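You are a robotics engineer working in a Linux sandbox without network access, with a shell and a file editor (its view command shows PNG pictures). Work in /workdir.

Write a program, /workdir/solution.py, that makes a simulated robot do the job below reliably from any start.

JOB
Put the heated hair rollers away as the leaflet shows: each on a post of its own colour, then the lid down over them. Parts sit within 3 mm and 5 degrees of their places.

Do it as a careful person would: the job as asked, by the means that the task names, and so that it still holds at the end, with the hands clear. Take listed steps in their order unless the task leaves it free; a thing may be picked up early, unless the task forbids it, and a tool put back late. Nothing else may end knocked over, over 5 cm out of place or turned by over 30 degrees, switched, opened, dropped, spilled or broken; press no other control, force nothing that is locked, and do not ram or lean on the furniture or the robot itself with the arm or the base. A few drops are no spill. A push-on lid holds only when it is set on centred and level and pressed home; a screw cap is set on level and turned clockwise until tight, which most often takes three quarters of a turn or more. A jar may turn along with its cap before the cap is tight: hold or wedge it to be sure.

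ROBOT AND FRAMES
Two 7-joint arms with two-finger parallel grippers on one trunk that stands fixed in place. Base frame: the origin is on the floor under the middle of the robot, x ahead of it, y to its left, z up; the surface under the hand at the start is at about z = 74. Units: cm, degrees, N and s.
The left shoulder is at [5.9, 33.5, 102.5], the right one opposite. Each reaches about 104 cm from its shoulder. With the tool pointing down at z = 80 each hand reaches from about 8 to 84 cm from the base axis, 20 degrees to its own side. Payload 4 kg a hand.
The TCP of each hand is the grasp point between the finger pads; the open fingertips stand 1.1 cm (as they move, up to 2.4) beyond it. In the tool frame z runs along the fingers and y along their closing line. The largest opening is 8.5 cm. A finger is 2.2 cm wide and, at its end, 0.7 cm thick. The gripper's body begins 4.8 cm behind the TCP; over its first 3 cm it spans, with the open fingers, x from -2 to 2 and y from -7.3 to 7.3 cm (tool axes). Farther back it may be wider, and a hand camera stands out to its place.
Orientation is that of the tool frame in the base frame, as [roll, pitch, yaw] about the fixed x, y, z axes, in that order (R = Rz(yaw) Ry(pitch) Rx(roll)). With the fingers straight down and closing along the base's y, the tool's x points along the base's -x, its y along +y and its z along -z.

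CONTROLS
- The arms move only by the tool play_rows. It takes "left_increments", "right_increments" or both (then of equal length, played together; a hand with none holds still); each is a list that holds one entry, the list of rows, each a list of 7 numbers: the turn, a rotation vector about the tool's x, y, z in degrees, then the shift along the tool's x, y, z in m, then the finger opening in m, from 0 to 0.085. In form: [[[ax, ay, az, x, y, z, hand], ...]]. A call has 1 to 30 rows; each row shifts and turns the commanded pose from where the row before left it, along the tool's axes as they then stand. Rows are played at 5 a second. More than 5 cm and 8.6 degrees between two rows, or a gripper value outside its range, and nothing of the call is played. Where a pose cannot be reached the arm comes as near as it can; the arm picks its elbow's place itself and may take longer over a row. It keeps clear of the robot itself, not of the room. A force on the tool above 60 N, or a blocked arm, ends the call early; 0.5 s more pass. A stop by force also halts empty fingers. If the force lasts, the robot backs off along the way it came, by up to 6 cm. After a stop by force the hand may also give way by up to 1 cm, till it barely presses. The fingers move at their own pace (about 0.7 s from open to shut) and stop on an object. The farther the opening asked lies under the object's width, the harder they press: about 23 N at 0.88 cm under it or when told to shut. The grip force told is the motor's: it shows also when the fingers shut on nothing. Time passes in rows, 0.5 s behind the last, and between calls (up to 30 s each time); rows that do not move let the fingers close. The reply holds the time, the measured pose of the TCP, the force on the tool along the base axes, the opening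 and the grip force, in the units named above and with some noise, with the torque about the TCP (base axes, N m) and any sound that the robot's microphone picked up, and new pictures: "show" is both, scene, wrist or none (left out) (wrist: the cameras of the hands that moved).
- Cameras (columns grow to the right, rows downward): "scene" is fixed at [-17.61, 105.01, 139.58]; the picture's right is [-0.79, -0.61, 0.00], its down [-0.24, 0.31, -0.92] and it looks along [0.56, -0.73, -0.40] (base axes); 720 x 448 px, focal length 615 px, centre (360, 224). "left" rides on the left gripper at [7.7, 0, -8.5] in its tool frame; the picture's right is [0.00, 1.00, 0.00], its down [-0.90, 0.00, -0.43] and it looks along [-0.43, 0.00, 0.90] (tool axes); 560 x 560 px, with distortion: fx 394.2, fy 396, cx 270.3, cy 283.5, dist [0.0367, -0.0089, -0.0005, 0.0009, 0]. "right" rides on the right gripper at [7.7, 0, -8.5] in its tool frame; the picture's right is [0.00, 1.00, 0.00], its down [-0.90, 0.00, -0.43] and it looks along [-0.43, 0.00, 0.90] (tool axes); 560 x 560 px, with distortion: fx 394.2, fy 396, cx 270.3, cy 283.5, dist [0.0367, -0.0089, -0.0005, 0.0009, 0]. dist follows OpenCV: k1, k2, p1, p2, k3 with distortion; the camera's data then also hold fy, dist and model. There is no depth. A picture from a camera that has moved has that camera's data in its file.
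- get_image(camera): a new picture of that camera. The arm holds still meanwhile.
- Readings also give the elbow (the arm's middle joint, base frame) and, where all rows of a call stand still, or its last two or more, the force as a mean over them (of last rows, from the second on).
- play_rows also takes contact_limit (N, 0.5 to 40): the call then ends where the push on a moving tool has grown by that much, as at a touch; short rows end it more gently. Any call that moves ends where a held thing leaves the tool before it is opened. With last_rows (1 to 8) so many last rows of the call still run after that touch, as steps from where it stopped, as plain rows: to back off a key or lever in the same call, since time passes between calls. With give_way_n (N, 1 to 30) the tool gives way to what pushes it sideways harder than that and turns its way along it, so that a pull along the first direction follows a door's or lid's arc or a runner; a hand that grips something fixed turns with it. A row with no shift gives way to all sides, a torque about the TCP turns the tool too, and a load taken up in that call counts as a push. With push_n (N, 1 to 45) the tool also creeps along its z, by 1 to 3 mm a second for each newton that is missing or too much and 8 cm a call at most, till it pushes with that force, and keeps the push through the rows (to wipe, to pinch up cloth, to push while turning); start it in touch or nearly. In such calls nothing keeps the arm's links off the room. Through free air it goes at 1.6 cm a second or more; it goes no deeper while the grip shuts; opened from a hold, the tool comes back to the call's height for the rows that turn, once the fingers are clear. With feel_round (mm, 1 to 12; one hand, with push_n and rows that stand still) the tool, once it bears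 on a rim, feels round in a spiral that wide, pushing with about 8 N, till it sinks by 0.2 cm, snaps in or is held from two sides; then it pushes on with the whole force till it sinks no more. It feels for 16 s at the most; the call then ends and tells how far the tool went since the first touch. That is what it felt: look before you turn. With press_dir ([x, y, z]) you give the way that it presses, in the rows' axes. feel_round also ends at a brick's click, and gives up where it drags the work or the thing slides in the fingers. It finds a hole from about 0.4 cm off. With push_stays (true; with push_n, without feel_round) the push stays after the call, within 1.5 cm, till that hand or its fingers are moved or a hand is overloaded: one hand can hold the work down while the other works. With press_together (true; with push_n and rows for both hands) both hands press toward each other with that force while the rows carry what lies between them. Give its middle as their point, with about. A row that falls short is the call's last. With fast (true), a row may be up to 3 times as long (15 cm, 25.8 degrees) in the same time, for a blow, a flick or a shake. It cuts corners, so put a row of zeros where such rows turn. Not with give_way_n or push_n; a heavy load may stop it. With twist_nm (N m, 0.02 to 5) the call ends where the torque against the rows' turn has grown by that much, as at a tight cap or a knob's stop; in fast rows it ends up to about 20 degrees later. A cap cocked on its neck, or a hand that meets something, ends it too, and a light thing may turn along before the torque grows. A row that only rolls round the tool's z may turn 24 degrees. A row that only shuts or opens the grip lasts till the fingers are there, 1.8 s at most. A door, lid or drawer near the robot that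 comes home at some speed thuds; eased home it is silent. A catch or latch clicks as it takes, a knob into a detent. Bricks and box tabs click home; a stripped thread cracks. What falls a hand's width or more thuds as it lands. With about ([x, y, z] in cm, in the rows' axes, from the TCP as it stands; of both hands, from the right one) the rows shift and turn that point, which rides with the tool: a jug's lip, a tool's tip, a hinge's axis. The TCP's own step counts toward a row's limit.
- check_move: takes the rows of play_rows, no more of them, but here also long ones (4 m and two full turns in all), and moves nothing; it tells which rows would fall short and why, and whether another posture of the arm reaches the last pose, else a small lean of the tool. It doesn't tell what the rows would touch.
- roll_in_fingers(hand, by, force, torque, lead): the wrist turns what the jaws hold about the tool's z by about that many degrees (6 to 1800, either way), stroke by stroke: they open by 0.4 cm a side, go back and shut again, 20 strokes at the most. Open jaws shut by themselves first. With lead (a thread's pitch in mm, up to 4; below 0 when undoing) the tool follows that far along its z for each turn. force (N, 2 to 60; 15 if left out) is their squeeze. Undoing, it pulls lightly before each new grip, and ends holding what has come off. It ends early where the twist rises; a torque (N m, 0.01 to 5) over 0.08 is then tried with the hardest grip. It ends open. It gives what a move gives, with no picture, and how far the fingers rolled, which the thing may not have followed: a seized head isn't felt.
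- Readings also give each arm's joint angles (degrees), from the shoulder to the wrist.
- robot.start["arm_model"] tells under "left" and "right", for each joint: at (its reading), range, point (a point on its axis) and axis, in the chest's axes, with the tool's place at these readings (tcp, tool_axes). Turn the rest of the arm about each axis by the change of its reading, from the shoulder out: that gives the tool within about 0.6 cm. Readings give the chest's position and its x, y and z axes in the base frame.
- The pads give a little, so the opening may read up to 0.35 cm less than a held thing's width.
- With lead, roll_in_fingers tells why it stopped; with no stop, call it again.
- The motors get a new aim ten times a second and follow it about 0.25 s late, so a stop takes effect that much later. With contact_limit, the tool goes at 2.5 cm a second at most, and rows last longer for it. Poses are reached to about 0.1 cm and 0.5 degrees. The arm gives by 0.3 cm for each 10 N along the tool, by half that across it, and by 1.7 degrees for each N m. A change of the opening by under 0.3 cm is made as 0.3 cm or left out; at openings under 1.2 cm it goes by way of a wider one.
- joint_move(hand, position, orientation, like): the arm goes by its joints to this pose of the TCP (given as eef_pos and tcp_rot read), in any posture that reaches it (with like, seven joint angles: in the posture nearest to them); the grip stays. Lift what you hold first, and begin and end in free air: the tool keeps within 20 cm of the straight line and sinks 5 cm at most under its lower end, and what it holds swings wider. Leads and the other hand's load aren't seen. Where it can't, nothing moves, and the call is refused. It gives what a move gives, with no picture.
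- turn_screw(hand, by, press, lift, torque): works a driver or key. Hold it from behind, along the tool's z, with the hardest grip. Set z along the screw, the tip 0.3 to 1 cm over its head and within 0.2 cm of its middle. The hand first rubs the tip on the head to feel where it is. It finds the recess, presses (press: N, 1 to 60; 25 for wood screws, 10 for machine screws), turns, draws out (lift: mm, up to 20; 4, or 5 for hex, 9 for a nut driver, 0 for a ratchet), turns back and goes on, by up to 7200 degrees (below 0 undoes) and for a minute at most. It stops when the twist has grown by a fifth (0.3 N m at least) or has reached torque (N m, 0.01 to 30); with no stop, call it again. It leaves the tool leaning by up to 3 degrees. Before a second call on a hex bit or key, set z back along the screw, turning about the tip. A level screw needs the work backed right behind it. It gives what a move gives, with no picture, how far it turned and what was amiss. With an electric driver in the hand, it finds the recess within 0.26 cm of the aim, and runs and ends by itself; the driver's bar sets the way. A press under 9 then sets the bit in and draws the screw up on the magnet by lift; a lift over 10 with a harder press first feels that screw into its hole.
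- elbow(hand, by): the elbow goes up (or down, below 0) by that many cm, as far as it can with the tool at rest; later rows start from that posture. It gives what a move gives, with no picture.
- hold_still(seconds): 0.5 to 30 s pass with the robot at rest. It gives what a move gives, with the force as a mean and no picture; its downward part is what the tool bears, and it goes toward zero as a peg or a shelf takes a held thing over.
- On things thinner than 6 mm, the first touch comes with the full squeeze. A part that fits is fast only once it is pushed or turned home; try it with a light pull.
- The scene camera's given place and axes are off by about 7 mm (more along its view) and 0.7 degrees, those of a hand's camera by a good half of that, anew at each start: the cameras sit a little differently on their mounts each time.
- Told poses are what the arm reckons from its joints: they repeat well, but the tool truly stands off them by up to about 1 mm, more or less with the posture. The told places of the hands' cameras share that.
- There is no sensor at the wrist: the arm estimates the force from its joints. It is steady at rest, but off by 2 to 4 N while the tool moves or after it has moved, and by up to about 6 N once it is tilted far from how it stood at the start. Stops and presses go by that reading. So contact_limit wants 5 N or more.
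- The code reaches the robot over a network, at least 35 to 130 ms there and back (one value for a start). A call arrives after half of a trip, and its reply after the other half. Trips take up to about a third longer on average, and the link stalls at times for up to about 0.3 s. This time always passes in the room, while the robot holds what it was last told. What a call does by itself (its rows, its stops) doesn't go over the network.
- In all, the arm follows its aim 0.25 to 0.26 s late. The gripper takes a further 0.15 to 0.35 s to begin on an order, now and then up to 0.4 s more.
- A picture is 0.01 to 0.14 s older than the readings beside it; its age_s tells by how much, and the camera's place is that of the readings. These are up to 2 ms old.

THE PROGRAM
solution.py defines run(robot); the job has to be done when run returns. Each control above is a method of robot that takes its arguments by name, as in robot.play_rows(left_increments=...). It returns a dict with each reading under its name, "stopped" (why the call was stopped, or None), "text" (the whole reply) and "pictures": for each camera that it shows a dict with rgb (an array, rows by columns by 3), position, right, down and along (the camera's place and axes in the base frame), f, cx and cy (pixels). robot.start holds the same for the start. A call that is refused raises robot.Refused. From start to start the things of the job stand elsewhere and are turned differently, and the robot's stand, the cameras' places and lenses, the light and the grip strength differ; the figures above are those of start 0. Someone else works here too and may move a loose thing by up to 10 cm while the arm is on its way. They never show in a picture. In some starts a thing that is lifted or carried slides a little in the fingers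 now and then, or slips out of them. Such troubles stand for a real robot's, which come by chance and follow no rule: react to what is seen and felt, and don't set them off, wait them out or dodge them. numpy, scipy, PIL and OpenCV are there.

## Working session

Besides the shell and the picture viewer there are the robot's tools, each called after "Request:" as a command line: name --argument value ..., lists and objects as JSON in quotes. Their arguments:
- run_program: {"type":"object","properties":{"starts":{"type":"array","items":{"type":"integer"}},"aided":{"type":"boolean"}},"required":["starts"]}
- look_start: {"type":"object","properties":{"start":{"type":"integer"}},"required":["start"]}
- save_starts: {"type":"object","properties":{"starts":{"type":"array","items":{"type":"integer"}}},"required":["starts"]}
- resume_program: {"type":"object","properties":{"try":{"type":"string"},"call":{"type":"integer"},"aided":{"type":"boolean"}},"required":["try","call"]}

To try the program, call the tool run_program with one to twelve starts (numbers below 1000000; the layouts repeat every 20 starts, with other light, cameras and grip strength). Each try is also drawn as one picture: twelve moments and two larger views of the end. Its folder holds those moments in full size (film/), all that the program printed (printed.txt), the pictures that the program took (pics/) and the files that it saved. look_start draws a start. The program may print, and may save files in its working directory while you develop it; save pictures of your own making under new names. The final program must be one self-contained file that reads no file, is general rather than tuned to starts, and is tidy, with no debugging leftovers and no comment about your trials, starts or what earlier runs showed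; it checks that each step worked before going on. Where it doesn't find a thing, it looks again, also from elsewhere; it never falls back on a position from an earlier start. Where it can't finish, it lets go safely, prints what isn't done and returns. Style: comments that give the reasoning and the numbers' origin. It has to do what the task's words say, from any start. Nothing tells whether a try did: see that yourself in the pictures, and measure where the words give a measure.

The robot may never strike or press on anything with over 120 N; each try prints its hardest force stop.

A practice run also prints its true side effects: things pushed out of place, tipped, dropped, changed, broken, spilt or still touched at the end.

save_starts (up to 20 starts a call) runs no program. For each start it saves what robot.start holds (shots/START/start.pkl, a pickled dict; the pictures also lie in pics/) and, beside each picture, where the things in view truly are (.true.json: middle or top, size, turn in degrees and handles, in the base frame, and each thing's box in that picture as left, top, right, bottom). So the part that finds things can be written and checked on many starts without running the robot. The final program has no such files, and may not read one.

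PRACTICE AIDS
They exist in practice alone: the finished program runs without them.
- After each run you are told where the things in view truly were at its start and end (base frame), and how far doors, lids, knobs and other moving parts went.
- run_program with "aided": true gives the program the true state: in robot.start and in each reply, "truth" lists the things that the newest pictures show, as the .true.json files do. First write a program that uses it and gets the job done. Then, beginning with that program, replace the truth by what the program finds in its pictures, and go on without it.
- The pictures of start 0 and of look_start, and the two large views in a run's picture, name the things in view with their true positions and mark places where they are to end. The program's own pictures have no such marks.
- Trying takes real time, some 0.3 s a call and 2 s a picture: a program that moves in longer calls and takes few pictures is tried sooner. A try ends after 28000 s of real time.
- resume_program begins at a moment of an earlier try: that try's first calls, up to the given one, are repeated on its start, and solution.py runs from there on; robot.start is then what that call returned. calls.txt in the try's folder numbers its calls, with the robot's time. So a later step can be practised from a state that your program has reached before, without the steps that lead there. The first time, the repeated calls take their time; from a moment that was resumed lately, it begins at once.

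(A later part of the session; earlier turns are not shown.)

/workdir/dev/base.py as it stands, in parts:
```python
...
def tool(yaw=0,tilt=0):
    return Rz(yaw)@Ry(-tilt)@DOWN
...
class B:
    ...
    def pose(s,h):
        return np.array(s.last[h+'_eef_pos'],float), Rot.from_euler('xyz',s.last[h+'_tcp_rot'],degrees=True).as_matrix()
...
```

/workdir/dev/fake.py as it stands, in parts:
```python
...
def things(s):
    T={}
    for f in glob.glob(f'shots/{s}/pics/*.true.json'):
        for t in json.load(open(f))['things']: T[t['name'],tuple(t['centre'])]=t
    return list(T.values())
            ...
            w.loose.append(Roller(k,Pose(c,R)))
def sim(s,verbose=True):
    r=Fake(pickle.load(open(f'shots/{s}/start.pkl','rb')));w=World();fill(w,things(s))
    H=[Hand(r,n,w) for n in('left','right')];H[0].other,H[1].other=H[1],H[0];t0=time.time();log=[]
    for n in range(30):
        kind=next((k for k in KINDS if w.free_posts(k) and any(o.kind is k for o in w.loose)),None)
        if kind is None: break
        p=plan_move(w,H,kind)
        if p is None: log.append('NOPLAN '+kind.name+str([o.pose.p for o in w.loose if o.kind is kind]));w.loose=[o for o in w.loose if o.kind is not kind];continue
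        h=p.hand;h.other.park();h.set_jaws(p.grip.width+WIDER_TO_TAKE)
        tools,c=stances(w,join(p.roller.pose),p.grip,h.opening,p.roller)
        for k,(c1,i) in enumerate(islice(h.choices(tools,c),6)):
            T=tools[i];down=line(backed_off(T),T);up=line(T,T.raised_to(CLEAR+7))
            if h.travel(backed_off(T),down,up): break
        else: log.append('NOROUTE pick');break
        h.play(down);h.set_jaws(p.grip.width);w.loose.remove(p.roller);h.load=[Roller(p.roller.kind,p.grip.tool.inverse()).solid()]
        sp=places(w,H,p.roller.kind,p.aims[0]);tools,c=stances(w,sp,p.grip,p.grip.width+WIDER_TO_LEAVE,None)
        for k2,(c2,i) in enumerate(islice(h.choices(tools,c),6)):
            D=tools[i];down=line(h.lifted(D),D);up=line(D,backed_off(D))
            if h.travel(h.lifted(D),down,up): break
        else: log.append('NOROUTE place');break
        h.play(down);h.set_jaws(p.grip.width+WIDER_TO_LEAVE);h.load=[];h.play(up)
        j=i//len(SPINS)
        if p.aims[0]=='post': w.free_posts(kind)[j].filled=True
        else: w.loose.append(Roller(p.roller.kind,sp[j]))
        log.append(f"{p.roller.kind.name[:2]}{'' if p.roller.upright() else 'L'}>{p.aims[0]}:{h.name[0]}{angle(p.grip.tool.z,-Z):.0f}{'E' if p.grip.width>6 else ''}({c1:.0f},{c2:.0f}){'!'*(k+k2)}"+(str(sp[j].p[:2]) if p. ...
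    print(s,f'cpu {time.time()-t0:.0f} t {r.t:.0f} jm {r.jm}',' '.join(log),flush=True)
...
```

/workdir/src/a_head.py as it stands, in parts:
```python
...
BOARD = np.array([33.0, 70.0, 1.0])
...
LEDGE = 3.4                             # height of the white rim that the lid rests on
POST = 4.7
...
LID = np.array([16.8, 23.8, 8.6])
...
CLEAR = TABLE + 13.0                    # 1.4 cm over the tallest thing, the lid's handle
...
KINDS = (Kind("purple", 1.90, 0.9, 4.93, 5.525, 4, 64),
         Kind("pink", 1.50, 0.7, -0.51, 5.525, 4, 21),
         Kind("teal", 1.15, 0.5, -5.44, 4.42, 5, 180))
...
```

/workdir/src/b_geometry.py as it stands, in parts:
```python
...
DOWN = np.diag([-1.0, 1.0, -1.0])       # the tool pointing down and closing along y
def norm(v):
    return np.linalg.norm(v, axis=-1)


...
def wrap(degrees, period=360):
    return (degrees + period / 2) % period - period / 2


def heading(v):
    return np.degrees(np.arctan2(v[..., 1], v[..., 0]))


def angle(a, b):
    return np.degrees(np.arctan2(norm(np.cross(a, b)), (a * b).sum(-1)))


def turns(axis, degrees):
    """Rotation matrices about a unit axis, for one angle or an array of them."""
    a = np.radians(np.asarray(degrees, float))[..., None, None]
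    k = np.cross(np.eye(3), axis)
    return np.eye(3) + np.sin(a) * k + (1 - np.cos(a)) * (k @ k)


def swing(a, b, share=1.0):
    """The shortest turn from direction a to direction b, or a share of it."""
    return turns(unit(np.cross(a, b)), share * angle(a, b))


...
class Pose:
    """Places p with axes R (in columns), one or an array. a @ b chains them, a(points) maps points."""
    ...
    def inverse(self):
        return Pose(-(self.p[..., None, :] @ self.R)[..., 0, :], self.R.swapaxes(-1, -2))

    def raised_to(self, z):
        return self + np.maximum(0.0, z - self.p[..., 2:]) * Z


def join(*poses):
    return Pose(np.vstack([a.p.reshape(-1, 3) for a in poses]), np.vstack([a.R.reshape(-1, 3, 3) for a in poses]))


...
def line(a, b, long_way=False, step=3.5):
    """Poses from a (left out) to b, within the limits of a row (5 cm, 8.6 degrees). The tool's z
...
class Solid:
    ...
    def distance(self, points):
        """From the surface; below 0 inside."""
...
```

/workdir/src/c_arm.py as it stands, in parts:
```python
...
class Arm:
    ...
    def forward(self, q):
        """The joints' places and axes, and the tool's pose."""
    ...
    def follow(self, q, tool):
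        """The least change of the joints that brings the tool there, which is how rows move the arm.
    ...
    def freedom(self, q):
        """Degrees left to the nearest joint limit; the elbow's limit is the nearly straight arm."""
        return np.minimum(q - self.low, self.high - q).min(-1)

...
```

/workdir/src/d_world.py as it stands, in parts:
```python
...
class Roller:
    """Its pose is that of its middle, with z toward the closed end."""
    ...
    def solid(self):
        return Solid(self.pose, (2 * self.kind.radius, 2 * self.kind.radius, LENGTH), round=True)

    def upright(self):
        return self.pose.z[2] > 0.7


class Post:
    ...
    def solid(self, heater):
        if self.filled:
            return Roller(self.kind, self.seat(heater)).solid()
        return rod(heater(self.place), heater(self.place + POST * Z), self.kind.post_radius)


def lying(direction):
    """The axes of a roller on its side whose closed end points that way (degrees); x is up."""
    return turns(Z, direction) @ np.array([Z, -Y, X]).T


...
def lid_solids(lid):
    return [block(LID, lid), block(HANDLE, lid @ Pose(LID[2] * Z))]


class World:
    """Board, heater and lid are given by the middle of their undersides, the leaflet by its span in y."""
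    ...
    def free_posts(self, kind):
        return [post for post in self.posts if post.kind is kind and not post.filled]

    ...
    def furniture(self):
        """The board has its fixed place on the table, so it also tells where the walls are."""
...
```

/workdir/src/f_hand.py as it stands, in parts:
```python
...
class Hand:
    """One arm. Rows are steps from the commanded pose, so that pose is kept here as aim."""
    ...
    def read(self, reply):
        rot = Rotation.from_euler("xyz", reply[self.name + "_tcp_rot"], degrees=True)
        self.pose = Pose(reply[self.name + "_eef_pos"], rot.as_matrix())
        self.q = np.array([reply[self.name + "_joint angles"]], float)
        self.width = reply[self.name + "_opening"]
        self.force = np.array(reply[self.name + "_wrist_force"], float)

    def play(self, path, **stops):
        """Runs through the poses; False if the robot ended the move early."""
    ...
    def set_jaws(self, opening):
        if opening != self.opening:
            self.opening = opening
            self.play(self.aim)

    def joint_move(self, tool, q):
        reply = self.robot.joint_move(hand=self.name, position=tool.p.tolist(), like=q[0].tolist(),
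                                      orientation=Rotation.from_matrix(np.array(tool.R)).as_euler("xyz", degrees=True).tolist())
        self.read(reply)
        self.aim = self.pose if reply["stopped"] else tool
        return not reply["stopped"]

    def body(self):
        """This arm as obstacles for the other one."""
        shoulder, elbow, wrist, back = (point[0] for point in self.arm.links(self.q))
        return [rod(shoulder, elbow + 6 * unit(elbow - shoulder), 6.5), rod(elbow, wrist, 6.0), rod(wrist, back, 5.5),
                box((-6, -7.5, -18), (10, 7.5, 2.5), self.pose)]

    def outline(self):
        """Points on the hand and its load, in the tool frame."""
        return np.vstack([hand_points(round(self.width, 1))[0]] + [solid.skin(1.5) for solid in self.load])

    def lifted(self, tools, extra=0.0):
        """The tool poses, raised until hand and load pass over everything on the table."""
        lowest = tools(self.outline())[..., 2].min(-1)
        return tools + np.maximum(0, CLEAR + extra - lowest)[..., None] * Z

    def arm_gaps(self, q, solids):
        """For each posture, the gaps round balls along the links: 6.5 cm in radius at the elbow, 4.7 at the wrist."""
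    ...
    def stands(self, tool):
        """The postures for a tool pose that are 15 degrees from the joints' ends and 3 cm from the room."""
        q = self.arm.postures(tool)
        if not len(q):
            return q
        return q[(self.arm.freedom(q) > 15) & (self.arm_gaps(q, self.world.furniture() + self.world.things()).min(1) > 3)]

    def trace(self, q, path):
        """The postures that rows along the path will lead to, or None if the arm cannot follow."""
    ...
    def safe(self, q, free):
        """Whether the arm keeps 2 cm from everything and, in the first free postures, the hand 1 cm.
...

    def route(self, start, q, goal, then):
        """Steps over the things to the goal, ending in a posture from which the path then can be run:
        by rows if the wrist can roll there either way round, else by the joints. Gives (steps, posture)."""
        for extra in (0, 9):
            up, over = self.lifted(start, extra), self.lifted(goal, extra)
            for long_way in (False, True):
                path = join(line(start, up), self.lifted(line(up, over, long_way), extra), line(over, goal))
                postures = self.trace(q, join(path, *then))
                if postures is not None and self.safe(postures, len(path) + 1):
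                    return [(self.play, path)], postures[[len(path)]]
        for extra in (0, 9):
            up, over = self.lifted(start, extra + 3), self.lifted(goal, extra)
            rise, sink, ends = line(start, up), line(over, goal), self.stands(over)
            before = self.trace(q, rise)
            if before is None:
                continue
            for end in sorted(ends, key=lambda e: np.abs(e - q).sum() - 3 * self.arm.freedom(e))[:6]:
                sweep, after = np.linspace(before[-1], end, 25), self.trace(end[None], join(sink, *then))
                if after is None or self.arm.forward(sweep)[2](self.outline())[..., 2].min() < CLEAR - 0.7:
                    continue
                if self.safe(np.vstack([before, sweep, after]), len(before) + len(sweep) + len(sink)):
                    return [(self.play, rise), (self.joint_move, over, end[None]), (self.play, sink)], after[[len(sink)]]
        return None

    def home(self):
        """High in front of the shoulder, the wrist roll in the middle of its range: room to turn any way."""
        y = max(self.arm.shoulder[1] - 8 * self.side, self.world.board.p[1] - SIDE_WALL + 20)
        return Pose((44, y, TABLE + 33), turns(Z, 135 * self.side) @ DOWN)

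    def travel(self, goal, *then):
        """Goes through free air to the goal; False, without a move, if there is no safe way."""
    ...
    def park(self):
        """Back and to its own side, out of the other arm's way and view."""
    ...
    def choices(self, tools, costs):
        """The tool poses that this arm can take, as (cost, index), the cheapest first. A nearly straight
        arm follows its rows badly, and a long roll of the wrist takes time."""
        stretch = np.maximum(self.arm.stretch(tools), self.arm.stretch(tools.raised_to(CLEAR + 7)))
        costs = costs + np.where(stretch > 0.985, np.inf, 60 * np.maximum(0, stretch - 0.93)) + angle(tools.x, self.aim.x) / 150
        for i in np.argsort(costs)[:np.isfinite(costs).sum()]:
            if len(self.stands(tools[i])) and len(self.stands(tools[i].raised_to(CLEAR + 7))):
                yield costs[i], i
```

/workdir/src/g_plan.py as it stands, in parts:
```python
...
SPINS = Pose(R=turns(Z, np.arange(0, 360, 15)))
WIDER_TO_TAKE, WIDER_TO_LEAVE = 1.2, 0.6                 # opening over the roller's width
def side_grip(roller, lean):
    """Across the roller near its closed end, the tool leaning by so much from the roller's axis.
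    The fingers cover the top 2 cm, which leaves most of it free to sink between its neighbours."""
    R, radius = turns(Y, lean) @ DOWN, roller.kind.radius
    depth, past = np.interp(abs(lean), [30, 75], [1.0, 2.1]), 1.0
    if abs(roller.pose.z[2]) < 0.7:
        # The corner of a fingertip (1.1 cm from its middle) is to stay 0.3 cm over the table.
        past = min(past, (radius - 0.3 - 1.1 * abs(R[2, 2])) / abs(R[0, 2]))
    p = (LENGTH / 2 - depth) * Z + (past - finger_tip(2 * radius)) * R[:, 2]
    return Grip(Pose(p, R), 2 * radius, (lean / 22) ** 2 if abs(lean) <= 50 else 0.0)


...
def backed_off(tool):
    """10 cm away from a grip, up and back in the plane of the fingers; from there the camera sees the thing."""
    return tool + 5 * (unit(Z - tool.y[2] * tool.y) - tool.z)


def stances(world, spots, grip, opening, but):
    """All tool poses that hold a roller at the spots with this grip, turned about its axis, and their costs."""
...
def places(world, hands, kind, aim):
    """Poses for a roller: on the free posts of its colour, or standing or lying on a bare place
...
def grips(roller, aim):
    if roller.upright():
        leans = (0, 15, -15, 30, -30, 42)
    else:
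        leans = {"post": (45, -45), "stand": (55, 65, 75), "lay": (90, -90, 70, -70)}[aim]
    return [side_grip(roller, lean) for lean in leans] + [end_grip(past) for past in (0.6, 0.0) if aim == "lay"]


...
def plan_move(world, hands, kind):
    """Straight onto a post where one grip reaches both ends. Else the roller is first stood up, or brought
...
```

```bash
cd /workdir; python3 - <<'E'
import re
s=open('src/g_plan.py').read()
s=s.replace("np.interp(abs(lean), [30, 75], [1.0, 2.1]), 1.0","np.interp(abs(lean), [30, 75, 90], [1.0, 2.1, 3.1]), 1.0")
s=s.replace('"lay": (90, -90, 70, -70)','"lay": (90, -90, 70, -70, 110, -110, 125, -125)')
s=s.replace("(lean / 22) ** 2 if abs(lean) <= 50 else 0.0)","(min(abs(lean), abs(abs(lean) - 90)) / 22) ** 2)")
open('src/g_plan.py','w').write(s)
s=open('dev/fake.py').read()
s=s.replace("else: log.append('NOROUTE pick');break","else: log.append('NOROUTE pick');DBG.update(locals());break").replace("def sim(","DBG={}\ndef sim(").replace("h=p.hand;h.other.park();","h=p.hand;DBG.update(locals());h.other.park();")
open('dev/fake.py','w').write(s)
E
cat > dev/t8.py <<'E'
exec(open('dev/fake.py').read().split("if __name__")[0])
for s in (6,7):
    sim(s);globals().update(DBG)
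    print(h.name,p.roller.pose.p,p.grip.tool.z,p.aims,h.q,h.aim.p,h.other.aim.p)
    for c1,i in islice(h.choices(tools,c),6):
        T=tools[i];print(c1,T.p,T.z,T.x,'\n',h.stands(T),'\n',h.stands(backed_off(T)),'\n',h.stands(h.lifted(backed_off(T))))
        for e in h.stands(backed_off(T)):
            q=h.trace(e[None],join(line(backed_off(T),T),line(T,T.raised_to(CLEAR+7))))
            print(None if q is None else (h.arm_gaps(q,w.furniture()+w.things()).min(),h.arm_gaps(q,h.other.body()).min()))
try: sim(11)
except Mishap:
    globals().update(DBG);o=h.other;print(o.aim.p,o.q,o.arm_gaps(o.q,w.furniture()),h.aim.p,h.q,o.arm_gaps(o.q,h.body()))
E
python3 dev/t8.py
```

```text
6 cpu 6 t 149 jm 5 pu>post:l0(0,0) pu>post:l15(0,0) pu>post:l15(0,0) pu>post:l0(3,1) pi>post:l0(0,1) pi>post:r30(0,0) piL>stand:r75(5,7)[32.5 12.5] pi>post:l15(0,1) NOROUTE pick
left [ 50.7 -18.9  75.5] [-1. -0. -0.] ('lay',) [[-25.7  29.4 -34.6  93.    8.2  50.8  36.8]] [56.9 29.5 95.4] [ 32.  -23.5 107. ]
1.4893834022923849 [ 50.2 -18.9  77.3] [ 0.3  0.  -1. ] [1.  0.1 0.3] 
 [[  33.9   75.1  -63.6   58.4   78.2   77.   -93. ]
 [  37.2   69.7  -49.    58.6   64.9   69.2  -90.1]
 [  33.9   75.   -63.6   58.4 -101.8  -77.    86.9]
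 [  37.2   69.6  -49.    58.6 -115.1  -69.1   89.8]] 
 [[  34.8   67.5  -66.7   55.6   73.4   84.9  -89.7]
 [  37.9   62.1  -51.6   55.8   60.2   77.6  -86.4]
 [  34.9   67.4  -66.7   55.7 -106.6  -84.9   90.2]
 [  37.9   62.1  -51.6   55.9 -119.8  -77.6   93.5]] 
 [[  35.2   66.4  -67.1   54.3   72.7   86.3  -88.6]
 [  38.1   61.1  -51.9   54.5   59.4   79.2  -85.3]
 [  35.2   66.4  -67.1   54.4 -107.3  -86.3   91.3]
 [  38.2   61.1  -51.9   54.6 -120.6  -79.2   94.7]]
(np.float64(3.730311303601482), np.float64(-3.2503201072540877))
(np.float64(2.9949527521620656), np.float64(-3.2506654185298176))
(np.float64(3.7226686569604794), np.float64(-3.2738727945433483))
(np.float64(2.985096342419551), np.float64(-3.273522402646525))
4.123712718204429 [ 49.8 -19.   77.1] [ 0.5  0.  -0.9] [0.9 0.1 0.5] 
 [[  36.5   75.7  -63.5   69.6   95.9   80.1 -110.3]
 [  36.5   75.7  -63.5   69.7  -84.1  -80.1   69.6]] 
 [[  37.4   67.8  -67.6   69.6   90.    86.8 -107.4]
 [  37.4   67.8  -67.6   69.7  -90.   -86.8   72.5]] 
 [[  37.5   66.   -68.6   68.3   88.7   88.3 -105.5]
 [  37.5   66.   -68.6   68.4  -91.3  -88.3   74.4]]
(np.float64(3.6041323160087373), np.float64(-11.418402804757147))
(np.float64(3.5988863686424537), np.float64(-11.42177005240141))
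7 cpu 2 t 71 jm 3 pu>post:r0(0,0) pu>post:r15(0,0) pu>post:l30(2,0) NOROUTE pick
left [ 42.9 -18.2  75.9] [-0.9  0.  -0.4] ('stand', 'lay') [[-14.4  34.9 -29.5  90.4 -10.9  39.7  59.5]] [62.  16.  94.8] [ 32.  -38.5 107. ]
1.5778646939141105 [ 41.1 -18.4  77.1] [ 0.4  0.  -0.9] [-0.9 -0.1 -0.4] 
 [[  38.7   73.2  -64.9   77.8   90.    81.6   60.7]
 [  38.7   73.2  -64.8   77.9  -90.   -81.6 -119.5]] 
 [[  39.6   65.3  -69.6   76.1   83.4   88.6   64.2]
 [  39.6   65.3  -69.6   76.3  -96.6  -88.5 -115.9]] 
 []
(np.float64(3.0159676432937133), np.float64(3.0159676432937133))
(np.float64(3.0144539170151514), np.float64(3.0144539170151514))
[37.  17.2 84.7] [[ 31.5  68.1 -32.5 132.5   5.2 -86.4  32.5]] [[ 5.1 12.1 21.  15.  10.3  5.3  7.8  9.7 10.7]] [ 32.  45. 107.] [[-17.1  -3.1   7.5 105.1   0.4  78.  114.5]] [[ 5.1 12.1 21.  15.  10.3  5.3  7.8  9.7 11.6]]
```

```bash
cd /workdir; cat > dev/t8.py <<'E'
exec(open('dev/fake.py').read().split("if __name__")[0])
try: sim(11)
except Mishap:
    globals().update(DBG);o=h.other;print(log,o.aim.p,o.aim.z,o.aim.x)
    up=o.lifted(o.aim);print(up.p)
    path=join(line(o.aim,up),o.lifted(line(up,o.home())));q=o.q
    for i in range(len(path)):
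        q=o.arm.follow(q,path[i]);print(path[i].p,q,o.arm_gaps(q,w.furniture()+w.things()).min().round(1),o.arm_gaps(q,h.body()).min().round(1))
E
python3 dev/t8.py
```

```text
['pu>post:l0(0,0)', 'pu>post:l15(1,0)', 'pu>post:r30(1,1)', 'puL>stand:r75(4,7)!![40.  22.5]'] [37.  17.2 84.7] [ 0.5  0.8 -0.3] [0.1 0.2 1. ]
[37.  17.2 90.3]
[37.  17.2 87.5] [[ 30.7  63.3 -34.5 133.9   2.6 -83.4  32.2]] 5.1 5.1
[37.  17.2 90.3] [[ 29.7  58.3 -36.6 134.8  -0.  -79.8  31.6]] 5.2 5.2
[37.5 14.1 91.6] [[ 24.1  49.9 -38.8 137.6  -3.  -68.2  29.6]] 6.4 6.4
[38.  11.  92.9] [[ 17.5  41.  -41.2 138.4  -4.7 -54.   27.3]] 7.5 7.5
[38.6  7.8 94.2] [[  9.8  32.5 -44.  137.4  -4.6 -38.2  24.4]] 7.4 8.8
[39.1  4.7 95.5] [[  0.5  25.4 -48.3 134.7  -2.4 -22.   20.8]] 5.9 9.4
[39.7  1.6 96.7] [[-10.9  20.8 -55.5 130.8   0.9  -6.5  17.3]] 6.5 10.0
[40.2 -1.6 98. ] [[-22.4  18.5 -63.7 126.1   2.7   7.9  16.1]] 7.8 11.0
[40.7 -4.7 99.3] [[-30.6  17.  -68.9 120.9   2.3  21.2  17.1]] 9.1 11.7
[ 41.3  -7.8 100.6] [[-35.   15.7 -70.2 115.4   2.2  33.3  18.1]] 8.8 12.0
[ 41.8 -11.  101.9] [[-36.2  15.  -68.8 109.9   3.5  44.4  18.1]] 8.4 12.4
[ 42.4 -14.1 103.2] [[-35.2  15.2 -66.2 104.2   6.   54.6  17.2]] 7.6 12.5
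[ 42.9 -17.2 104.4] [[-33.2  16.2 -63.4  98.7   9.3  64.2  15.9]] 6.7 12.5
[ 43.5 -20.4 105.7] [[-30.7  17.8 -60.8  93.2  13.   73.3  14.7]] 5.7 12.6
[ 44.  -23.5 107. ] [[-28.   19.7 -58.2  87.9  16.8  81.8  13.9]] 4.9 12.6
```

```bash
cd /workdir; cat > dev/t8.py <<'E'
exec(open('dev/fake.py').read().split("if __name__")[0])
try: sim(11)
except Mishap:
    globals().update(DBG);o=h.other
    up=o.lifted(o.aim)
    path=join(line(o.aim,up),o.lifted(line(up,o.home())));q=o.trace(o.q,path);print(q is None)
    pts=o.arm.forward(q)[2](o.outline())
    for s in w.furniture()+h.body(): print(s.distance(pts).min(1))
    print(o.safe(q,len(q)))
    print(o.route(o.aim,o.q,o.home(),()))
E
python3 dev/t8.py
```

```text
TrueTraceback (most recent call last):
  File "/workdir/dev/t8.py", line 2, in <module>
    try: sim(11)
         ~~~^^^^
  File "<string>", line 53, in sim
  File "f_hand", line 156, in park
Mishap: the right arm finds no way to the side

During handling of the above exception, another exception occurred:

Traceback (most recent call last):
  File "/workdir/dev/t8.py", line 7, in <module>
    pts=o.arm.forward(q)[2](o.outline())
        ~~~~~~~~~~~~~^^^
  File "c_arm", line 50, in forward
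TypeError: object of type 'NoneType' has no len()
```

```bash
cd /workdir; python3 - <<'E'
s=open('src/f_hand.py').read()
old=s[s.index("    def route(self"):s.index("    def home(self)")]
new='''    def way_up(self, tool, extra):
        """From a pose to travelling height. A tool that lies flat is also raised to 35 degrees from
        the vertical there, which brings the wrist up and away from the shoulder."""
        up, lean = self.lifted(tool, extra), angle(tool.z, -Z)
        steep = Pose(up.p, swing(tool.z, -Z, max(0, 1 - 35 / max(lean, 1))) @ tool.R)
        return join(tool, line(tool, up), self.lifted(line(up, steep), extra)) if lean > 35 else join(tool, line(tool, up))

    def route(self, start, q, goal, then):
        """Steps over the things to the goal, ending in a posture from which the paths then can be run:
        by rows if the wrist can roll there either way round, else by the joints. Gives (steps, posture)."""
        for extra in (0, 9):
            rise, sink = self.way_up(start, extra), self.way_up(goal, extra)[::-1]
            for long_way in (False, True):
                path = join(rise[1:], self.lifted(line(rise[-1], sink[0], long_way), extra), sink[1:])
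                postures = self.trace(q, join(path, *then))
                if postures is not None and self.safe(postures, len(path) + 1):
                    return [(self.play, path)], postures[[len(path)]]
        for extra in (0, 9):
            rise, sink = self.way_up(start, extra + 3)[1:], self.way_up(goal, extra)[::-1]
            before = self.trace(q, rise)
            if before is None:
                continue
            for end in sorted(self.stands(sink[0]), key=lambda e: np.abs(e - q).sum() - 3 * self.arm.freedom(e))[:8]:
                sweep, after = np.linspace(before[-1], end, 25), self.trace(end[None], join(sink[1:], *then))
                if after is None or self.arm.forward(sweep)[2](self.outline())[..., 2].min() < CLEAR - 0.7:
                    continue
                if self.safe(np.vstack([before, sweep, after]), len(before) + len(sweep) + len(sink)):
                    steps = [(self.play, rise), (self.joint_move, sink[0], end), (self.play, sink[1:])]
                    return steps, after[[len(sink) - 1]]
        return None

'''
s=s.replace(old,new).replace("like=q[0].tolist()","like=q.tolist()")
s=s.replace('''+ angle(tools.x, self.aim.x) / 150
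''','''+ angle(tools.x, self.aim.x) / 150
        # Far over on the other side there is little room between the arms.
        costs += np.maximum(0, -8 - self.side * tools.p[:, 1]) * (self.side > 0) / 2
''')
open('src/f_hand.py','w').write(s)
E
export OMP_NUM_THREADS=1 OPENBLAS_NUM_THREADS=1; (python3 dev/fake.py "range(0,10)" > view/f0.txt 2>&1 &) ; timeout 550 python3 dev/fake.py "range(10,20)" > view/f1.txt 2>&1; sleep 15; cat view/f0.txt view/f1.txt
```

```text
0 cpu 11 t 304 jm 10 pu>post:r15(0,0) pu>post:r15(0,0) pu>post:r15(1,1) pu>post:l0(4,0) pi>post:r0(0,1) pi>post:r15(0,1) pi>post:r15(1,2) piL>lay:r90(1,2)[34.  -6.5] piL>stand:l65(3,2)[37. 34.] pi>post:l0(0,2) te>post:l0(0,0) te>post:r0(0,1) te>post:r0(0,1) te>post:r15(0,0) teL>stand:r75(5,6)!![32.5 17.5] te>post:l0(0,1)
1 cpu 13 t 326 jm 14 pu>post:l0(0,0) pu>post:l15(3,0) puL>stand:r75(4,7)[32.5  0. ] pu>post:l0(0,0) puL>stand:r75(4,7)[32.5  0. ] pu>post:l0(0,0) pi>post:l0(0,1) pi>post:l0(1,0) pi>post:r30(0,1)!!! pi>post:r30(1,3) te>post:l0(0,1) te>post:l0(0,1) te>post:l0(0,1) te>post:r15(1,2) te>post:l15(4,2)
2 cpu 12 t 321 jm 12 pu>post:r0(0,0) pu>post:r15(0,0) pu>post:l15(2,0) puL>stand:r65(1,2)![32.5  5. ] pu>post:l0(0,1) pi>post:r0(0,1) pi>post:r15(0,0) pi>post:r15(0,1) pi>post:r0(1,2) te>post:r0(0,1) te>post:r0(0,1) te>post:r15(0,2) teL>stand:r75(5,6)[34. 20.] te>post:l0(0,1) teL>lay:r125(5,3)[32.5 -2.5] teL>stand:r65(3,2)![32.5 -2.5] te>post:l0(0,1)
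Traceback (most recent call last):
  File "/workdir/dev/fake.py", line 72, in <module>
    for s in eval(sys.argv[1]): sim(s)
                                ~~~^^^
  File "/workdir/dev/fake.py", line 53, in sim
    h=p.hand;DBG.update(locals());h.other.park();h.set_jaws(p.grip.width+WIDER_TO_TAKE)
                                  ~~~~~~~~~~~~^^
  File "f_hand", line 163, in park
Mishap: the right arm finds no way to the side
10 cpu 10 t 304 jm 10 pu>post:r0(0,0) pu>post:r15(0,0) pu>post:r0(0,1) pu>post:r15(3,1) pi>post:r0(0,1) pi>post:r15(1,0) piL>stand:r75(5,7)[34. 15.] pi>post:l0(0,2) piL>lay:r90(2,2)[40.  10.5] piL>stand:r75(2,7)[ 32.5 -15. ] pi>post:r0(0,2) te>post:r0(0,0) te>post:r15(0,0) te>post:r0(1,1) te>post:l15(3,2) teL>stand:r65(3,2)[32.5  7.5] te>post:l0(0,1)
11 cpu 11 t 343 jm 13 pu>post:l0(0,0) pu>post:l15(1,0) pu>post:r30(1,1) puL>stand:r75(4,7)!![40.  22.5] pu>post:l0(0,0) pi>post:l0(0,1) pi>post:r15(0,1) pi>post:r15(0,2) piL>stand:r75(4,7)[40.  22.5] pi>post:l15(0,1) te>post:l15(0,0) te>post:r0(0,1) te>post:r15(0,1) te>post:r15(2,2) teL>stand:r65(3,2)[32.5  7.5] te>post:l0(0,1)
12 cpu 7 t 209 jm 6 pu>post:r15(0,0) pu>post:r15(0,0) pu>post:r15(0,1) pu>post:l30(3,0) pi>post:r0(0,1) pi>post:l0(0,1) pi>post:r15(0,1) pi>post:r15(2,2) te>post:r0(0,1) te>post:r0(0,1) te>post:r15(0,0) te>post:r15(0,2) te>post:r15(2,3)
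Traceback (most recent call last):
  File "/workdir/dev/fake.py", line 72, in <module>
    for s in eval(sys.argv[1]): sim(s)
                                ~~~^^^
  File "/workdir/dev/fake.py", line 53, in sim
    h=p.hand;DBG.update(locals());h.other.park();h.set_jaws(p.grip.width+WIDER_TO_TAKE)
                                  ~~~~~~~~~~~~^^
  File "f_hand", line 163, in park
Mishap: the right arm finds no way to the side
```

```bash
cd /workdir; cat > dev/aided_job.py <<'E'


import pickle, time
np.set_printoptions(precision=2,suppress=True,linewidth=200)
def fill(w,T):
    for t in T:
        c=np.array(t['centre'])
        if t['name']=='roller board': w.board=Pose([c[0],c[1],74]);w.leaflet=(c[1]-23,c[1]+21)
    if w.board is None: w.board=Pose([64,15,74]);w.leaflet=(15-23,15+21)
    old=w.loose;w.loose=[]
    for t in T:
        c=np.array(t['centre'])
        if t['name']=='roller heater': w.heater=Pose([c[0],c[1],t['foot_top_z'][0]],turns(Z,t['yaw']+90))@Pose([.12,0,0])
        elif 'lid' in t['name']: w.lid=Pose([c[0],c[1],t['foot_top_z'][0]],turns(Z,t['yaw']+90))
        elif t['name'].endswith('roller') and c[2]<79:
            k=[k for k in KINDS if k.name in t['name']][0]
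            o=[o for o in old if o.kind is k and norm(o.pose.p-c)<1]
            if t['tilt']<45: R=np.eye(3)
            elif o and not o[0].upright(): R=o[0].pose.R
            else:
                d=c-w.board.p;e=np.abs(d[:2])-BOARD[:2]/2;out=heading(d*(X if e[0]>e[1] else Y));R=lying(out+wrap(t['yaw']-out,90))
            if o: o[0].pose=Pose(c,R);w.loose.append(o[0])
            else: w.loose.append(Roller(k,Pose(c,R)))
    w.loose+=[o for o in old if o not in w.loose and not any(t['name'].endswith(o.kind.name+' roller') and norm(np.array(t['centre'])-o.pose.p)<11 for t in T)]
class Spy:
    def __init__(s,r): s.r=r;s.start=r.start;s.Refused=r.Refused;s.last=r.start
    def __getattr__(s,n):
        def f(**k):
            r=getattr(s.r,n)(**k)
            if n!='get_image':
                s.last=r;h=k.get('hand') or ('left' if 'left_increments' in k else 'right')
                extra=[l for l in r['text'].split('\n') if not l.startswith(('left_','right_','time','chest','truth')) and 'allow a turn' not in l]
                print(f"  {r['time']:6.1f} {n[:5]} {h[0]} n={len(k.get(h+'_increments',[[]])[0])} {k.get('contact_limit','')}",r[h+'_eef_pos'],r[h+'_tcp_rot'],'F',r[h+'_wrist_force'],'w',r[h+'_opening'],r[h+'_finger_force'],extra or '')
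            return r
        return f
def run(robot):
    robot=Spy(robot);w=World();fill(w,robot.start['truth']);shots=[]
    H=[Hand(robot,n,w) for n in('left','right')];H[0].other,H[1].other=H[1],H[0]
    def look(h,tag,upd=True):
        r=robot.get_image(camera=h.name);P=r['pictures'][h.name]
        shots.append(dict(tag=tag,cam=h.name,pic={k:(cv2.imencode('.png',v)[1] if k=='rgb' else v) for k,v in P.items()},truth=r['truth'],p=np.array(h.pose.p),R=np.array(h.pose.R),width=h.width,filled=[p.filled for p in w.posts]))
        if upd: fill(w,r['truth'])
        print('look',len(shots)-1,tag,'aim err',h.pose.p-h.aim.p,Rotation.from_matrix(h.pose.R@h.aim.R.T).as_rotvec(degrees=True))
        return r['truth']
    def near(T,p): 
        t=min(T,key=lambda t:norm(np.array(t['centre'])-p));return t['name'],t['centre'],t['tilt'],t['yaw']
    try:
        for h in H: h.read(robot.elbow(hand=h.name,by=10));print(h.q)
        for n in range(24):
            kind=next((k for k in KINDS if w.free_posts(k) and any(o.kind is k for o in w.loose)),None)
            if kind is None: break
            p=plan_move(w,H,kind)
            if p is None: print('NOPLAN');w.loose=[o for o in w.loose if o.kind is not kind];continue
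            h=p.hand;print('==',p.roller.kind.name,p.roller.pose.p,p.roller.upright(),h.name,p.aims,angle(p.grip.tool.z,-Z))
            h.other.park();h.set_jaws(p.grip.width+WIDER_TO_TAKE)
            tools,c=stances(w,join(p.roller.pose),p.grip,h.opening,p.roller)
            for k,(c1,i) in enumerate(islice(h.choices(tools,c),6)):
                T=tools[i];down=line(backed_off(T),T);up=line(T,T.raised_to(CLEAR+7))
                if h.travel(backed_off(T),down,up): break
            else: print('NOROUTE pick');break
            b=p.roller.pose;look(h,'hover')
            if p.roller not in w.loose or norm(p.roller.pose.p-b.p)>.3: print('MOVED');continue
            h.play(line(h.aim,T+.5*(backed_off(T).p-T.p)));look(h,'near')
            if p.roller not in w.loose or norm(p.roller.pose.p-b.p)>.3: print('MOVED near');continue
            h.play(line(h.aim,T),contact_limit=8);h.set_jaws(0);TR=look(h,'gripped',False);print(near(TR,b.p),b.p)
            w.loose.remove(p.roller);h.load=[Roller(p.roller.kind,p.grip.tool.inverse()).solid()]
            sp=places(w,H,p.roller.kind,p.aims[0]);tools,c=stances(w,sp,p.grip,p.grip.width+WIDER_TO_LEAVE,None)
            try:
                for k2,(c2,i) in enumerate(islice(h.choices(tools,c),6)):
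                    D=tools[i];down=line(h.lifted(D),D);up=line(D,backed_off(D))
                    if h.travel(h.lifted(D),down,up): break
                else: print('NOROUTE place');break
            except Mishap as e:
                print(e);h.load=[];h.set_jaws(8.5);look(h,'lost');continue
            TR=look(h,'over',False);ex=(h.pose@p.grip.tool.inverse()).p;t=near(TR,ex);print(t,ex)
            j=i//len(SPINS);off=ex-t[1];D=D+off*(np.abs(off)>.15)
            if p.aims[0]!='post': h.play(line(h.aim,D+1.5*Z));look(h,'low',False)
            else: h.play(line(h.aim,D+(POST+.6)*Z));look(h,'low',False)
            ok=h.play(line(h.aim,D+-.1*Z,step=1),contact_limit=8);print('left to go',h.pose.p-D.p)
            h.set_jaws(p.grip.width+WIDER_TO_LEAVE);h.load=[];h.play(line(h.aim,backed_off(D)))
            if p.aims[0]=='post': w.free_posts(kind)[j].filled=True
            else: w.loose.append(Roller(p.roller.kind,sp[j]))
            TR=look(h,'after');print('RESULT',near(TR,sp[j].p),sp[j].p)
        h=H[0];h.other.park();h.set_jaws(4.0)
        G=Pose((LID[2]+.3+2.4)*Z,turns(Z,90)@DOWN);two=Pose(R=turns(Z,[0,180]))
        for k in range(2):
            tools=w.lid@two@G
            for _,i in h.choices(tools,np.zeros(2)):
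                T=tools[i]
                if h.travel(T+12*Z,line(T+12*Z,T)): break
            look(h,'lid hover')
        h.play(line(h.aim,T+4*Z));look(h,'lid near');h.play(line(h.aim,T),contact_limit=8);h.set_jaws(0);TR=look(h,'lid gripped');print(near(TR,w.lid.p+5*Z))
        h.load=lid_solids(G.inverse());w.lid=None;tools=w.heater@Pose(LEDGE*Z)@two@G
        for _,i in h.choices(tools,np.zeros(2)):
            D=tools[i]
            if h.travel(h.lifted(D),line(h.lifted(D),D)): break
        TR=look(h,'lid over',False);print([t for t in TR if 'lid' in t['name']],(h.pose@G.inverse()).p)
        h.play(line(h.aim,D+2*Z));look(h,'lid low',False)
        h.play(line(h.aim,D+-1.0*Z,step=.3),contact_limit=8);print('left to go',h.pose.p-D.p);TR=look(h,'lid down',False);print([t for t in TR if 'lid' in t['name']])
        h.play(line(h.aim,h.aim+-1.0*Z,step=.15),contact_limit=20);print('left to go',h.pose.p-D.p);TR=look(h,'lid pressed',False);print([t for t in TR if 'lid' in t['name']])
        h.set_jaws(4);h.load=[];h.play(line(h.aim,D+12*Z));TR=look(h,'lid after');print([t for t in TR if 'lid' in t['name'] or 'heater' in t['name']])
    finally:
        pickle.dump(shots,open('shots.pkl','wb'))
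E
cat src/a_head.py src/b_geometry.py src/c_arm.py src/d_world.py src/f_hand.py src/g_plan.py dev/aided_job.py > solution.py; python3 -c "exec(open('solution.py').read())"
```

```text
(no output)
```

Request:
run_program --starts '[0,2]' --aided true

```text
start 0: the program ran to its end; ended at 136 s after 94 calls; force stops 0; side effects: none; picture: runs/005_start0/film.png
truly, at the start (base frame, cm): roller heater middle [58.5, 10.0, 79.4], turned -90.0 degrees; large purple roller middle [42.9, -9.4, 77.1], turned 111.0 degrees; large purple roller middle [57.9, -24.1, 78.1], turned -102.0 degrees; large purple roller middle [78.0, -13.7, 78.1], turned -166.0 degrees; large purple roller middle [71.0, 12.8, 78.1], turned -64.0 degrees; medium pink roller middle [43.8, -23.3, 75.5], turned 3.0 degrees; medium pink roller middle [57.4, -14.3, 78.1], turned -90.0 degrees; medium pink roller middle [79.4, -24.0, 78.1], turned -4.0 degrees; medium pink roller middle [58.2, -5.4, 78.1], turned -7.0 degrees; small teal roller middle [51.4, -9.7, 78.1], turned 139.0 degrees; small teal roller middle [46.3, 4.9, 77.1], turned 14.0 degrees; small teal roller middle [64.6, -20.2, 78.1], turned -179.0 degrees; small teal roller middle [66.2, -12.8, 78.1], turned -107.0 degrees; small teal roller middle [71.4, -28.1, 75.1], turned -178.0 degrees; clear roller lid middle [60.0, 38.6, 80.3], turned 155.0 degrees; roller board middle [64.0, 10.0, 74.5], turned -90.0 degrees
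truly, at the end (base frame, cm): roller heater middle [58.5, 10.0, 79.4], turned -90.0 degrees; large purple roller middle [63.6, 1.8, 82.3], turned 111.0 degrees; large purple roller middle [63.6, 12.8, 82.3], turned -72.0 degrees; large purple roller middle [63.5, 7.3, 82.3], turned -106.0 degrees; large purple roller middle [63.5, 18.2, 82.3], turned 11.0 degrees; medium pink roller middle [43.8, -23.3, 75.5], turned 3.0 degrees; medium pink roller middle [57.4, -14.3, 78.1], turned -90.0 degrees; medium pink roller middle [79.4, -24.0, 78.1], turned -4.0 degrees; medium pink roller middle [58.2, -5.4, 78.1], turned -7.0 degrees; small teal roller middle [51.4, -9.7, 78.1], turned 139.0 degrees; small teal roller middle [46.3, 4.9, 77.1], turned 14.0 degrees; small teal roller middle [64.6, -20.2, 78.1], turned -179.0 degrees; small teal roller middle [66.2, -12.8, 78.1], turned -107.0 degrees; small teal roller middle [71.4, -28.1, 75.1], turned -178.0 degrees; clear roller lid middle [58.6, 10.0, 83.7], turned 90.0 degrees; roller board middle [64.0, 10.0, 74.5], turned -90.0 degrees
r aim err [-0.01  0.01  0.05] [ 0.08  0.18 -0.1 ]
   117.5 play_ l n=3  [59.98, 38.61, 98.36] [-180.0, 0.2, -25.2] F [-0.5, -1.4, 0.8] w 4.0 0.0 
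look 25 lid hover aim err [-0.02  0.01  0.06] [ 0.08  0.18 -0.2 ]
   118.7 play_ l n=3  [60.04, 38.63, 90.4] [-180.0, 0.2, -25.2] F [1.3, -1.0, 0.0] w 4.0 0.1 
look 26 lid near aim err [0.04 0.03 0.1 ] [ 0.08  0.18 -0.2 ]
   120.9 play_ l n=2 8 [59.99, 38.59, 86.34] [-180.0, 0.2, -25.2] F [0.4, -0.1, 0.6] w 4.0 0.0 
   122.1 play_ l n=1  [59.98, 38.61, 86.35] [-180.0, 0.2, -25.1] F [0.9, 0.7, 0.3] w 1.59 23.4 
look 27 lid gripped aim err [-0.02  0.01  0.05] [ 0.08  0.18 -0.1 ]
('clear roller lid', [60.0, 38.6, 80.3], 0, 155.0)
   125.8 play_ l n=15  [58.59, 10.0, 98.36] [-179.8, -0.3, -90.1] F [0.5, -1.5, -1.4] w 1.59 22.9 
look 28 lid over aim err [-0.03  0.    0.06] [-0.3 -0.2 -0.1]
[{'name': 'clear roller lid', 'centre': [58.6, 10.0, 92.3], 'size': [23.8, 16.8, 10.6], 'yaw': 90.0, 'tilt': 1, 'foot_top_z': [86.9, 97.7]}] [58.63  9.94 87.06]
   126.8 play_ l n=2  [58.66, 10.01, 91.8] [180.0, 0.1, -90.0] F [-0.4, -0.4, -1.2] w 1.59 22.8 
look 29 lid low aim err [0.04 0.01 0.1 ] [0.1 0.  0. ]
   129.7 play_ l n=11 8 [58.6, 9.96, 89.73] [180.0, 0.2, -90.0] F [1.8, 0.2, -2.4] w 1.59 23.0 ["stopped in row 11 (left hand): the force on the tool changed by as much as was asked; the commanded pose now lies on the row's line, as far along as the tool got"]
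left to go [-0.02 -0.04  0.03]
look 30 lid down aim err [0. 0. 0.] [0. 0. 0.]
[{'name': 'clear roller lid', 'centre': [58.6, 10.0, 83.7], 'size': [23.8, 16.8, 10.6], 'yaw': 90.0, 'tilt': 0, 'foot_top_z': [78.4, 89.0]}]
   131.8 play_ l n=7 20 [58.6, 9.95, 89.72] [-179.9, 0.2, -90.0] F [-2.6, 2.6, 13.9] w 1.59 22.5 
left to go [-0.02 -0.05  0.02]
look 31 lid pressed aim err [ 0.   -0.01  0.99] [-0.  -0.1 -0. ]
[{'name': 'clear roller lid', 'centre': [58.6, 10.0, 83.7], 'size': [23.8, 16.8, 10.6], 'yaw': 90.0, 'tilt': 0, 'foot_top_z': [78.4, 89.0]}]
   133.8 play_ l n=1  [58.6, 9.96, 89.75] [180.0, 0.1, -90.0] F [1.8, 0.4, -0.3] w 4.04 0.1 
   135.9 play_ l n=4  [58.66, 10.06, 101.69] [179.8, -0.3, -90.0] F [0.7, -0.4, -0.5] w 4.04 0.0 
look 32 lid after aim err [ 0.04  0.06 -0.01] [-0.3  0.2 -0. ]
[{'name': 'roller heater', 'centre': [58.5, 10.0, 79.4], 'size': [24.4, 17.4, 8.8], 'yaw': -90.0, 'tilt': 0, 'foot_top_z': [75.0, 83.8]}, {'name': 'clear roller lid', 'centre': [58.6, 10.0, 83.7], 'size': [23.8, 16.8, 10.6], 'yaw': 90.0, 'tilt': 0, 'foot_top_z': [78.4, 89.0]}]

start 2: the program crashed; ended at 92 s after 65 calls; force stops 0; side effects: roller large is still touched; picture: runs/005_start2/film.png
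truly, at the start (base frame, cm): roller heater middle [58.5, 5.0, 79.4], turned -90.0 degrees; large purple roller middle [42.4, 4.3, 75.9], turned 78.0 degrees; large purple roller middle [57.4, -28.5, 78.1], turned 22.0 degrees; large purple roller middle [68.9, -32.0, 77.1], turned 114.0 degrees; large purple roller middle [77.1, 11.9, 78.1], turned 80.0 degrees; medium pink roller middle [44.1, -14.6, 77.1], turned 150.0 degrees; medium pink roller middle [53.2, -13.8, 78.1], turned 31.0 degrees; medium pink roller middle [75.7, -22.3, 78.1], turned 99.0 degrees; medium pink roller middle [60.0, -10.7, 78.1], turned -61.0 degrees; small teal roller middle [49.2, -20.6, 78.1], turned 57.0 degrees; small teal roller middle [49.8, -33.2, 75.1], turned -174.0 degrees; small teal roller middle [83.8, -21.7, 75.1], turned -4.0 degrees; small teal roller middle [76.6, -14.1, 78.1], turned 50.0 degrees; small teal roller middle [62.5, -17.0, 78.1], turned 117.0 degrees; clear roller lid middle [65.0, 33.9, 80.3], turned -107.0 degrees; roller board middle [64.0, 5.0, 74.5], turned -90.0 degrees
truly, at the end (base frame, cm): roller heater middle [58.5, 5.0, 79.4], turned -90.0 degrees; large purple roller middle [42.5, 4.3, 91.9], turned 78.0 degrees; large purple roller middle [63.6, -3.2, 82.3], turned 21.0 degrees; large purple roller middle [63.6, 7.8, 82.3], turned 114.0 degrees; large purple roller middle [63.6, 13.2, 82.3], turned 35.0 degrees; medium pink roller middle [44.1, -14.6, 77.1], turned 150.0 degrees; medium pink roller middle [53.2, -13.8, 78.1], turned 31.0 degrees; medium pink roller middle [75.7, -22.3, 78.1], turned 99.0 degrees; medium pink roller middle [60.0, -10.7, 78.1], turned -61.0 degrees; small teal roller middle [49.2, -20.6, 78.1],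 turned 57.0 degrees; small teal roller middle [49.8, -33.2, 75.1], turned -174.0 degrees; small teal roller middle [83.8, -21.7, 75.1], turned -4.0 degrees; small teal roller middle [76.6, -14.1, 78.1], turned 50.0 degrees; small teal roller middle [62.5, -17.0, 78.1], turned 117.0 degrees; clear roller lid middle [65.0, 33.9, 80.3], turned -107.0 degrees; roller board middle [64.0, 5.0, 74.5], turned -90.0 degrees
-59.7] F [0.0, -0.2, 1.4] w 4.44 0.1 
    72.5 play_ l n=3  [62.73, 14.69, 95.38] [179.7, -15.2, -59.6] F [-1.9, 1.6, 0.3] w 4.44 0.1 
look 17 after aim err [-0.   -0.01 -0.01] [-0.32  0.15  0.32]
RESULT ('large purple roller', [63.6, 13.2, 82.3], 0, 35.0) [63.55 13.29 82.2 ]
== purple [42.4  4.3 75.9] False right ('stand', 'lay') 65.0
    77.3 play_ l n=15  [32.03, 44.95, 106.97] [180.0, -0.1, -90.2] F [-1.5, -1.2, 1.6] w 4.44 0.0 
    78.5 play_ r n=1  [32.01, -38.55, 107.08] [179.9, 0.0, 90.0] F [-0.4, -0.1, 0.2] w 4.99 0.0 
    79.4 play_ r n=1  [32.01, -38.55, 107.08] [179.9, 0.0, 90.0] F [-0.4, -0.1, 0.1] w 4.99 0.0 
    83.2 joint r n=0  [38.52, 5.16, 89.31] [-180.0, 25.2, 168.2] F [1.2, -1.6, 0.1] w 4.99 0.0 
    84.0 play_ r n=1  [38.55, 5.08, 86.58] [-179.9, 25.2, 168.1] F [0.2, -1.1, 0.8] w 4.99 0.1 
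look 18 hover aim err [-0.03 -0.03 -0.03] [-0.13 -0.18  0.06]
    85.0 play_ r n=2  [39.6, 4.89, 81.82] [-179.9, 25.2, 168.1] F [0.7, 0.5, 1.6] w 4.99 0.0 
look 19 near aim err [-0.01 -0.   -0.02] [-0.13 -0.18  0.06]
    87.6 play_ r n=2 8 [40.59, 4.7, 77.04] [-179.9, 25.2, 168.1] F [1.3, -0.7, 0.4] w 4.99 0.0 
    89.3 play_ r n=1  [40.59, 4.71, 77.07] [-180.0, 25.2, 168.1] F [1.3, -0.8, 0.3] w 3.8 24.8 
look 20 gripped aim err [-0.06  0.04 -0.01] [-0.04 -0.2   0.1 ]
('large purple roller', [42.4, 4.3, 75.9], 89, 78.0) [42.4  4.3 75.9]
    92.1 play_ r n=5  [40.57, 4.63, 93.15] [-180.0, 25.2, 168.1] F [0.6, -0.2, -0.1] w 3.8 24.9 
Traceback (most recent call last):
  File "solution.py", line 731, in run
    if h.travel(h.lifted(D),down,up): break
       ~~~~~~~~^^^^^^^^^^^^^^^^^^^^^
  File "solution.py", line 541, in travel
    if not move(*arguments):
           ~~~~^^^^^^^^^^^^
  File "solution.py", line 435, in joint_move
    reply = self.robot.joint_move(hand=self.name, position=tool.p.tolist(), like=q.tolist(),
  File "solution.py", line 689, in f
    r=getattr(s.r,n)(**k)
Refused: it found no way there; nothing moved
```

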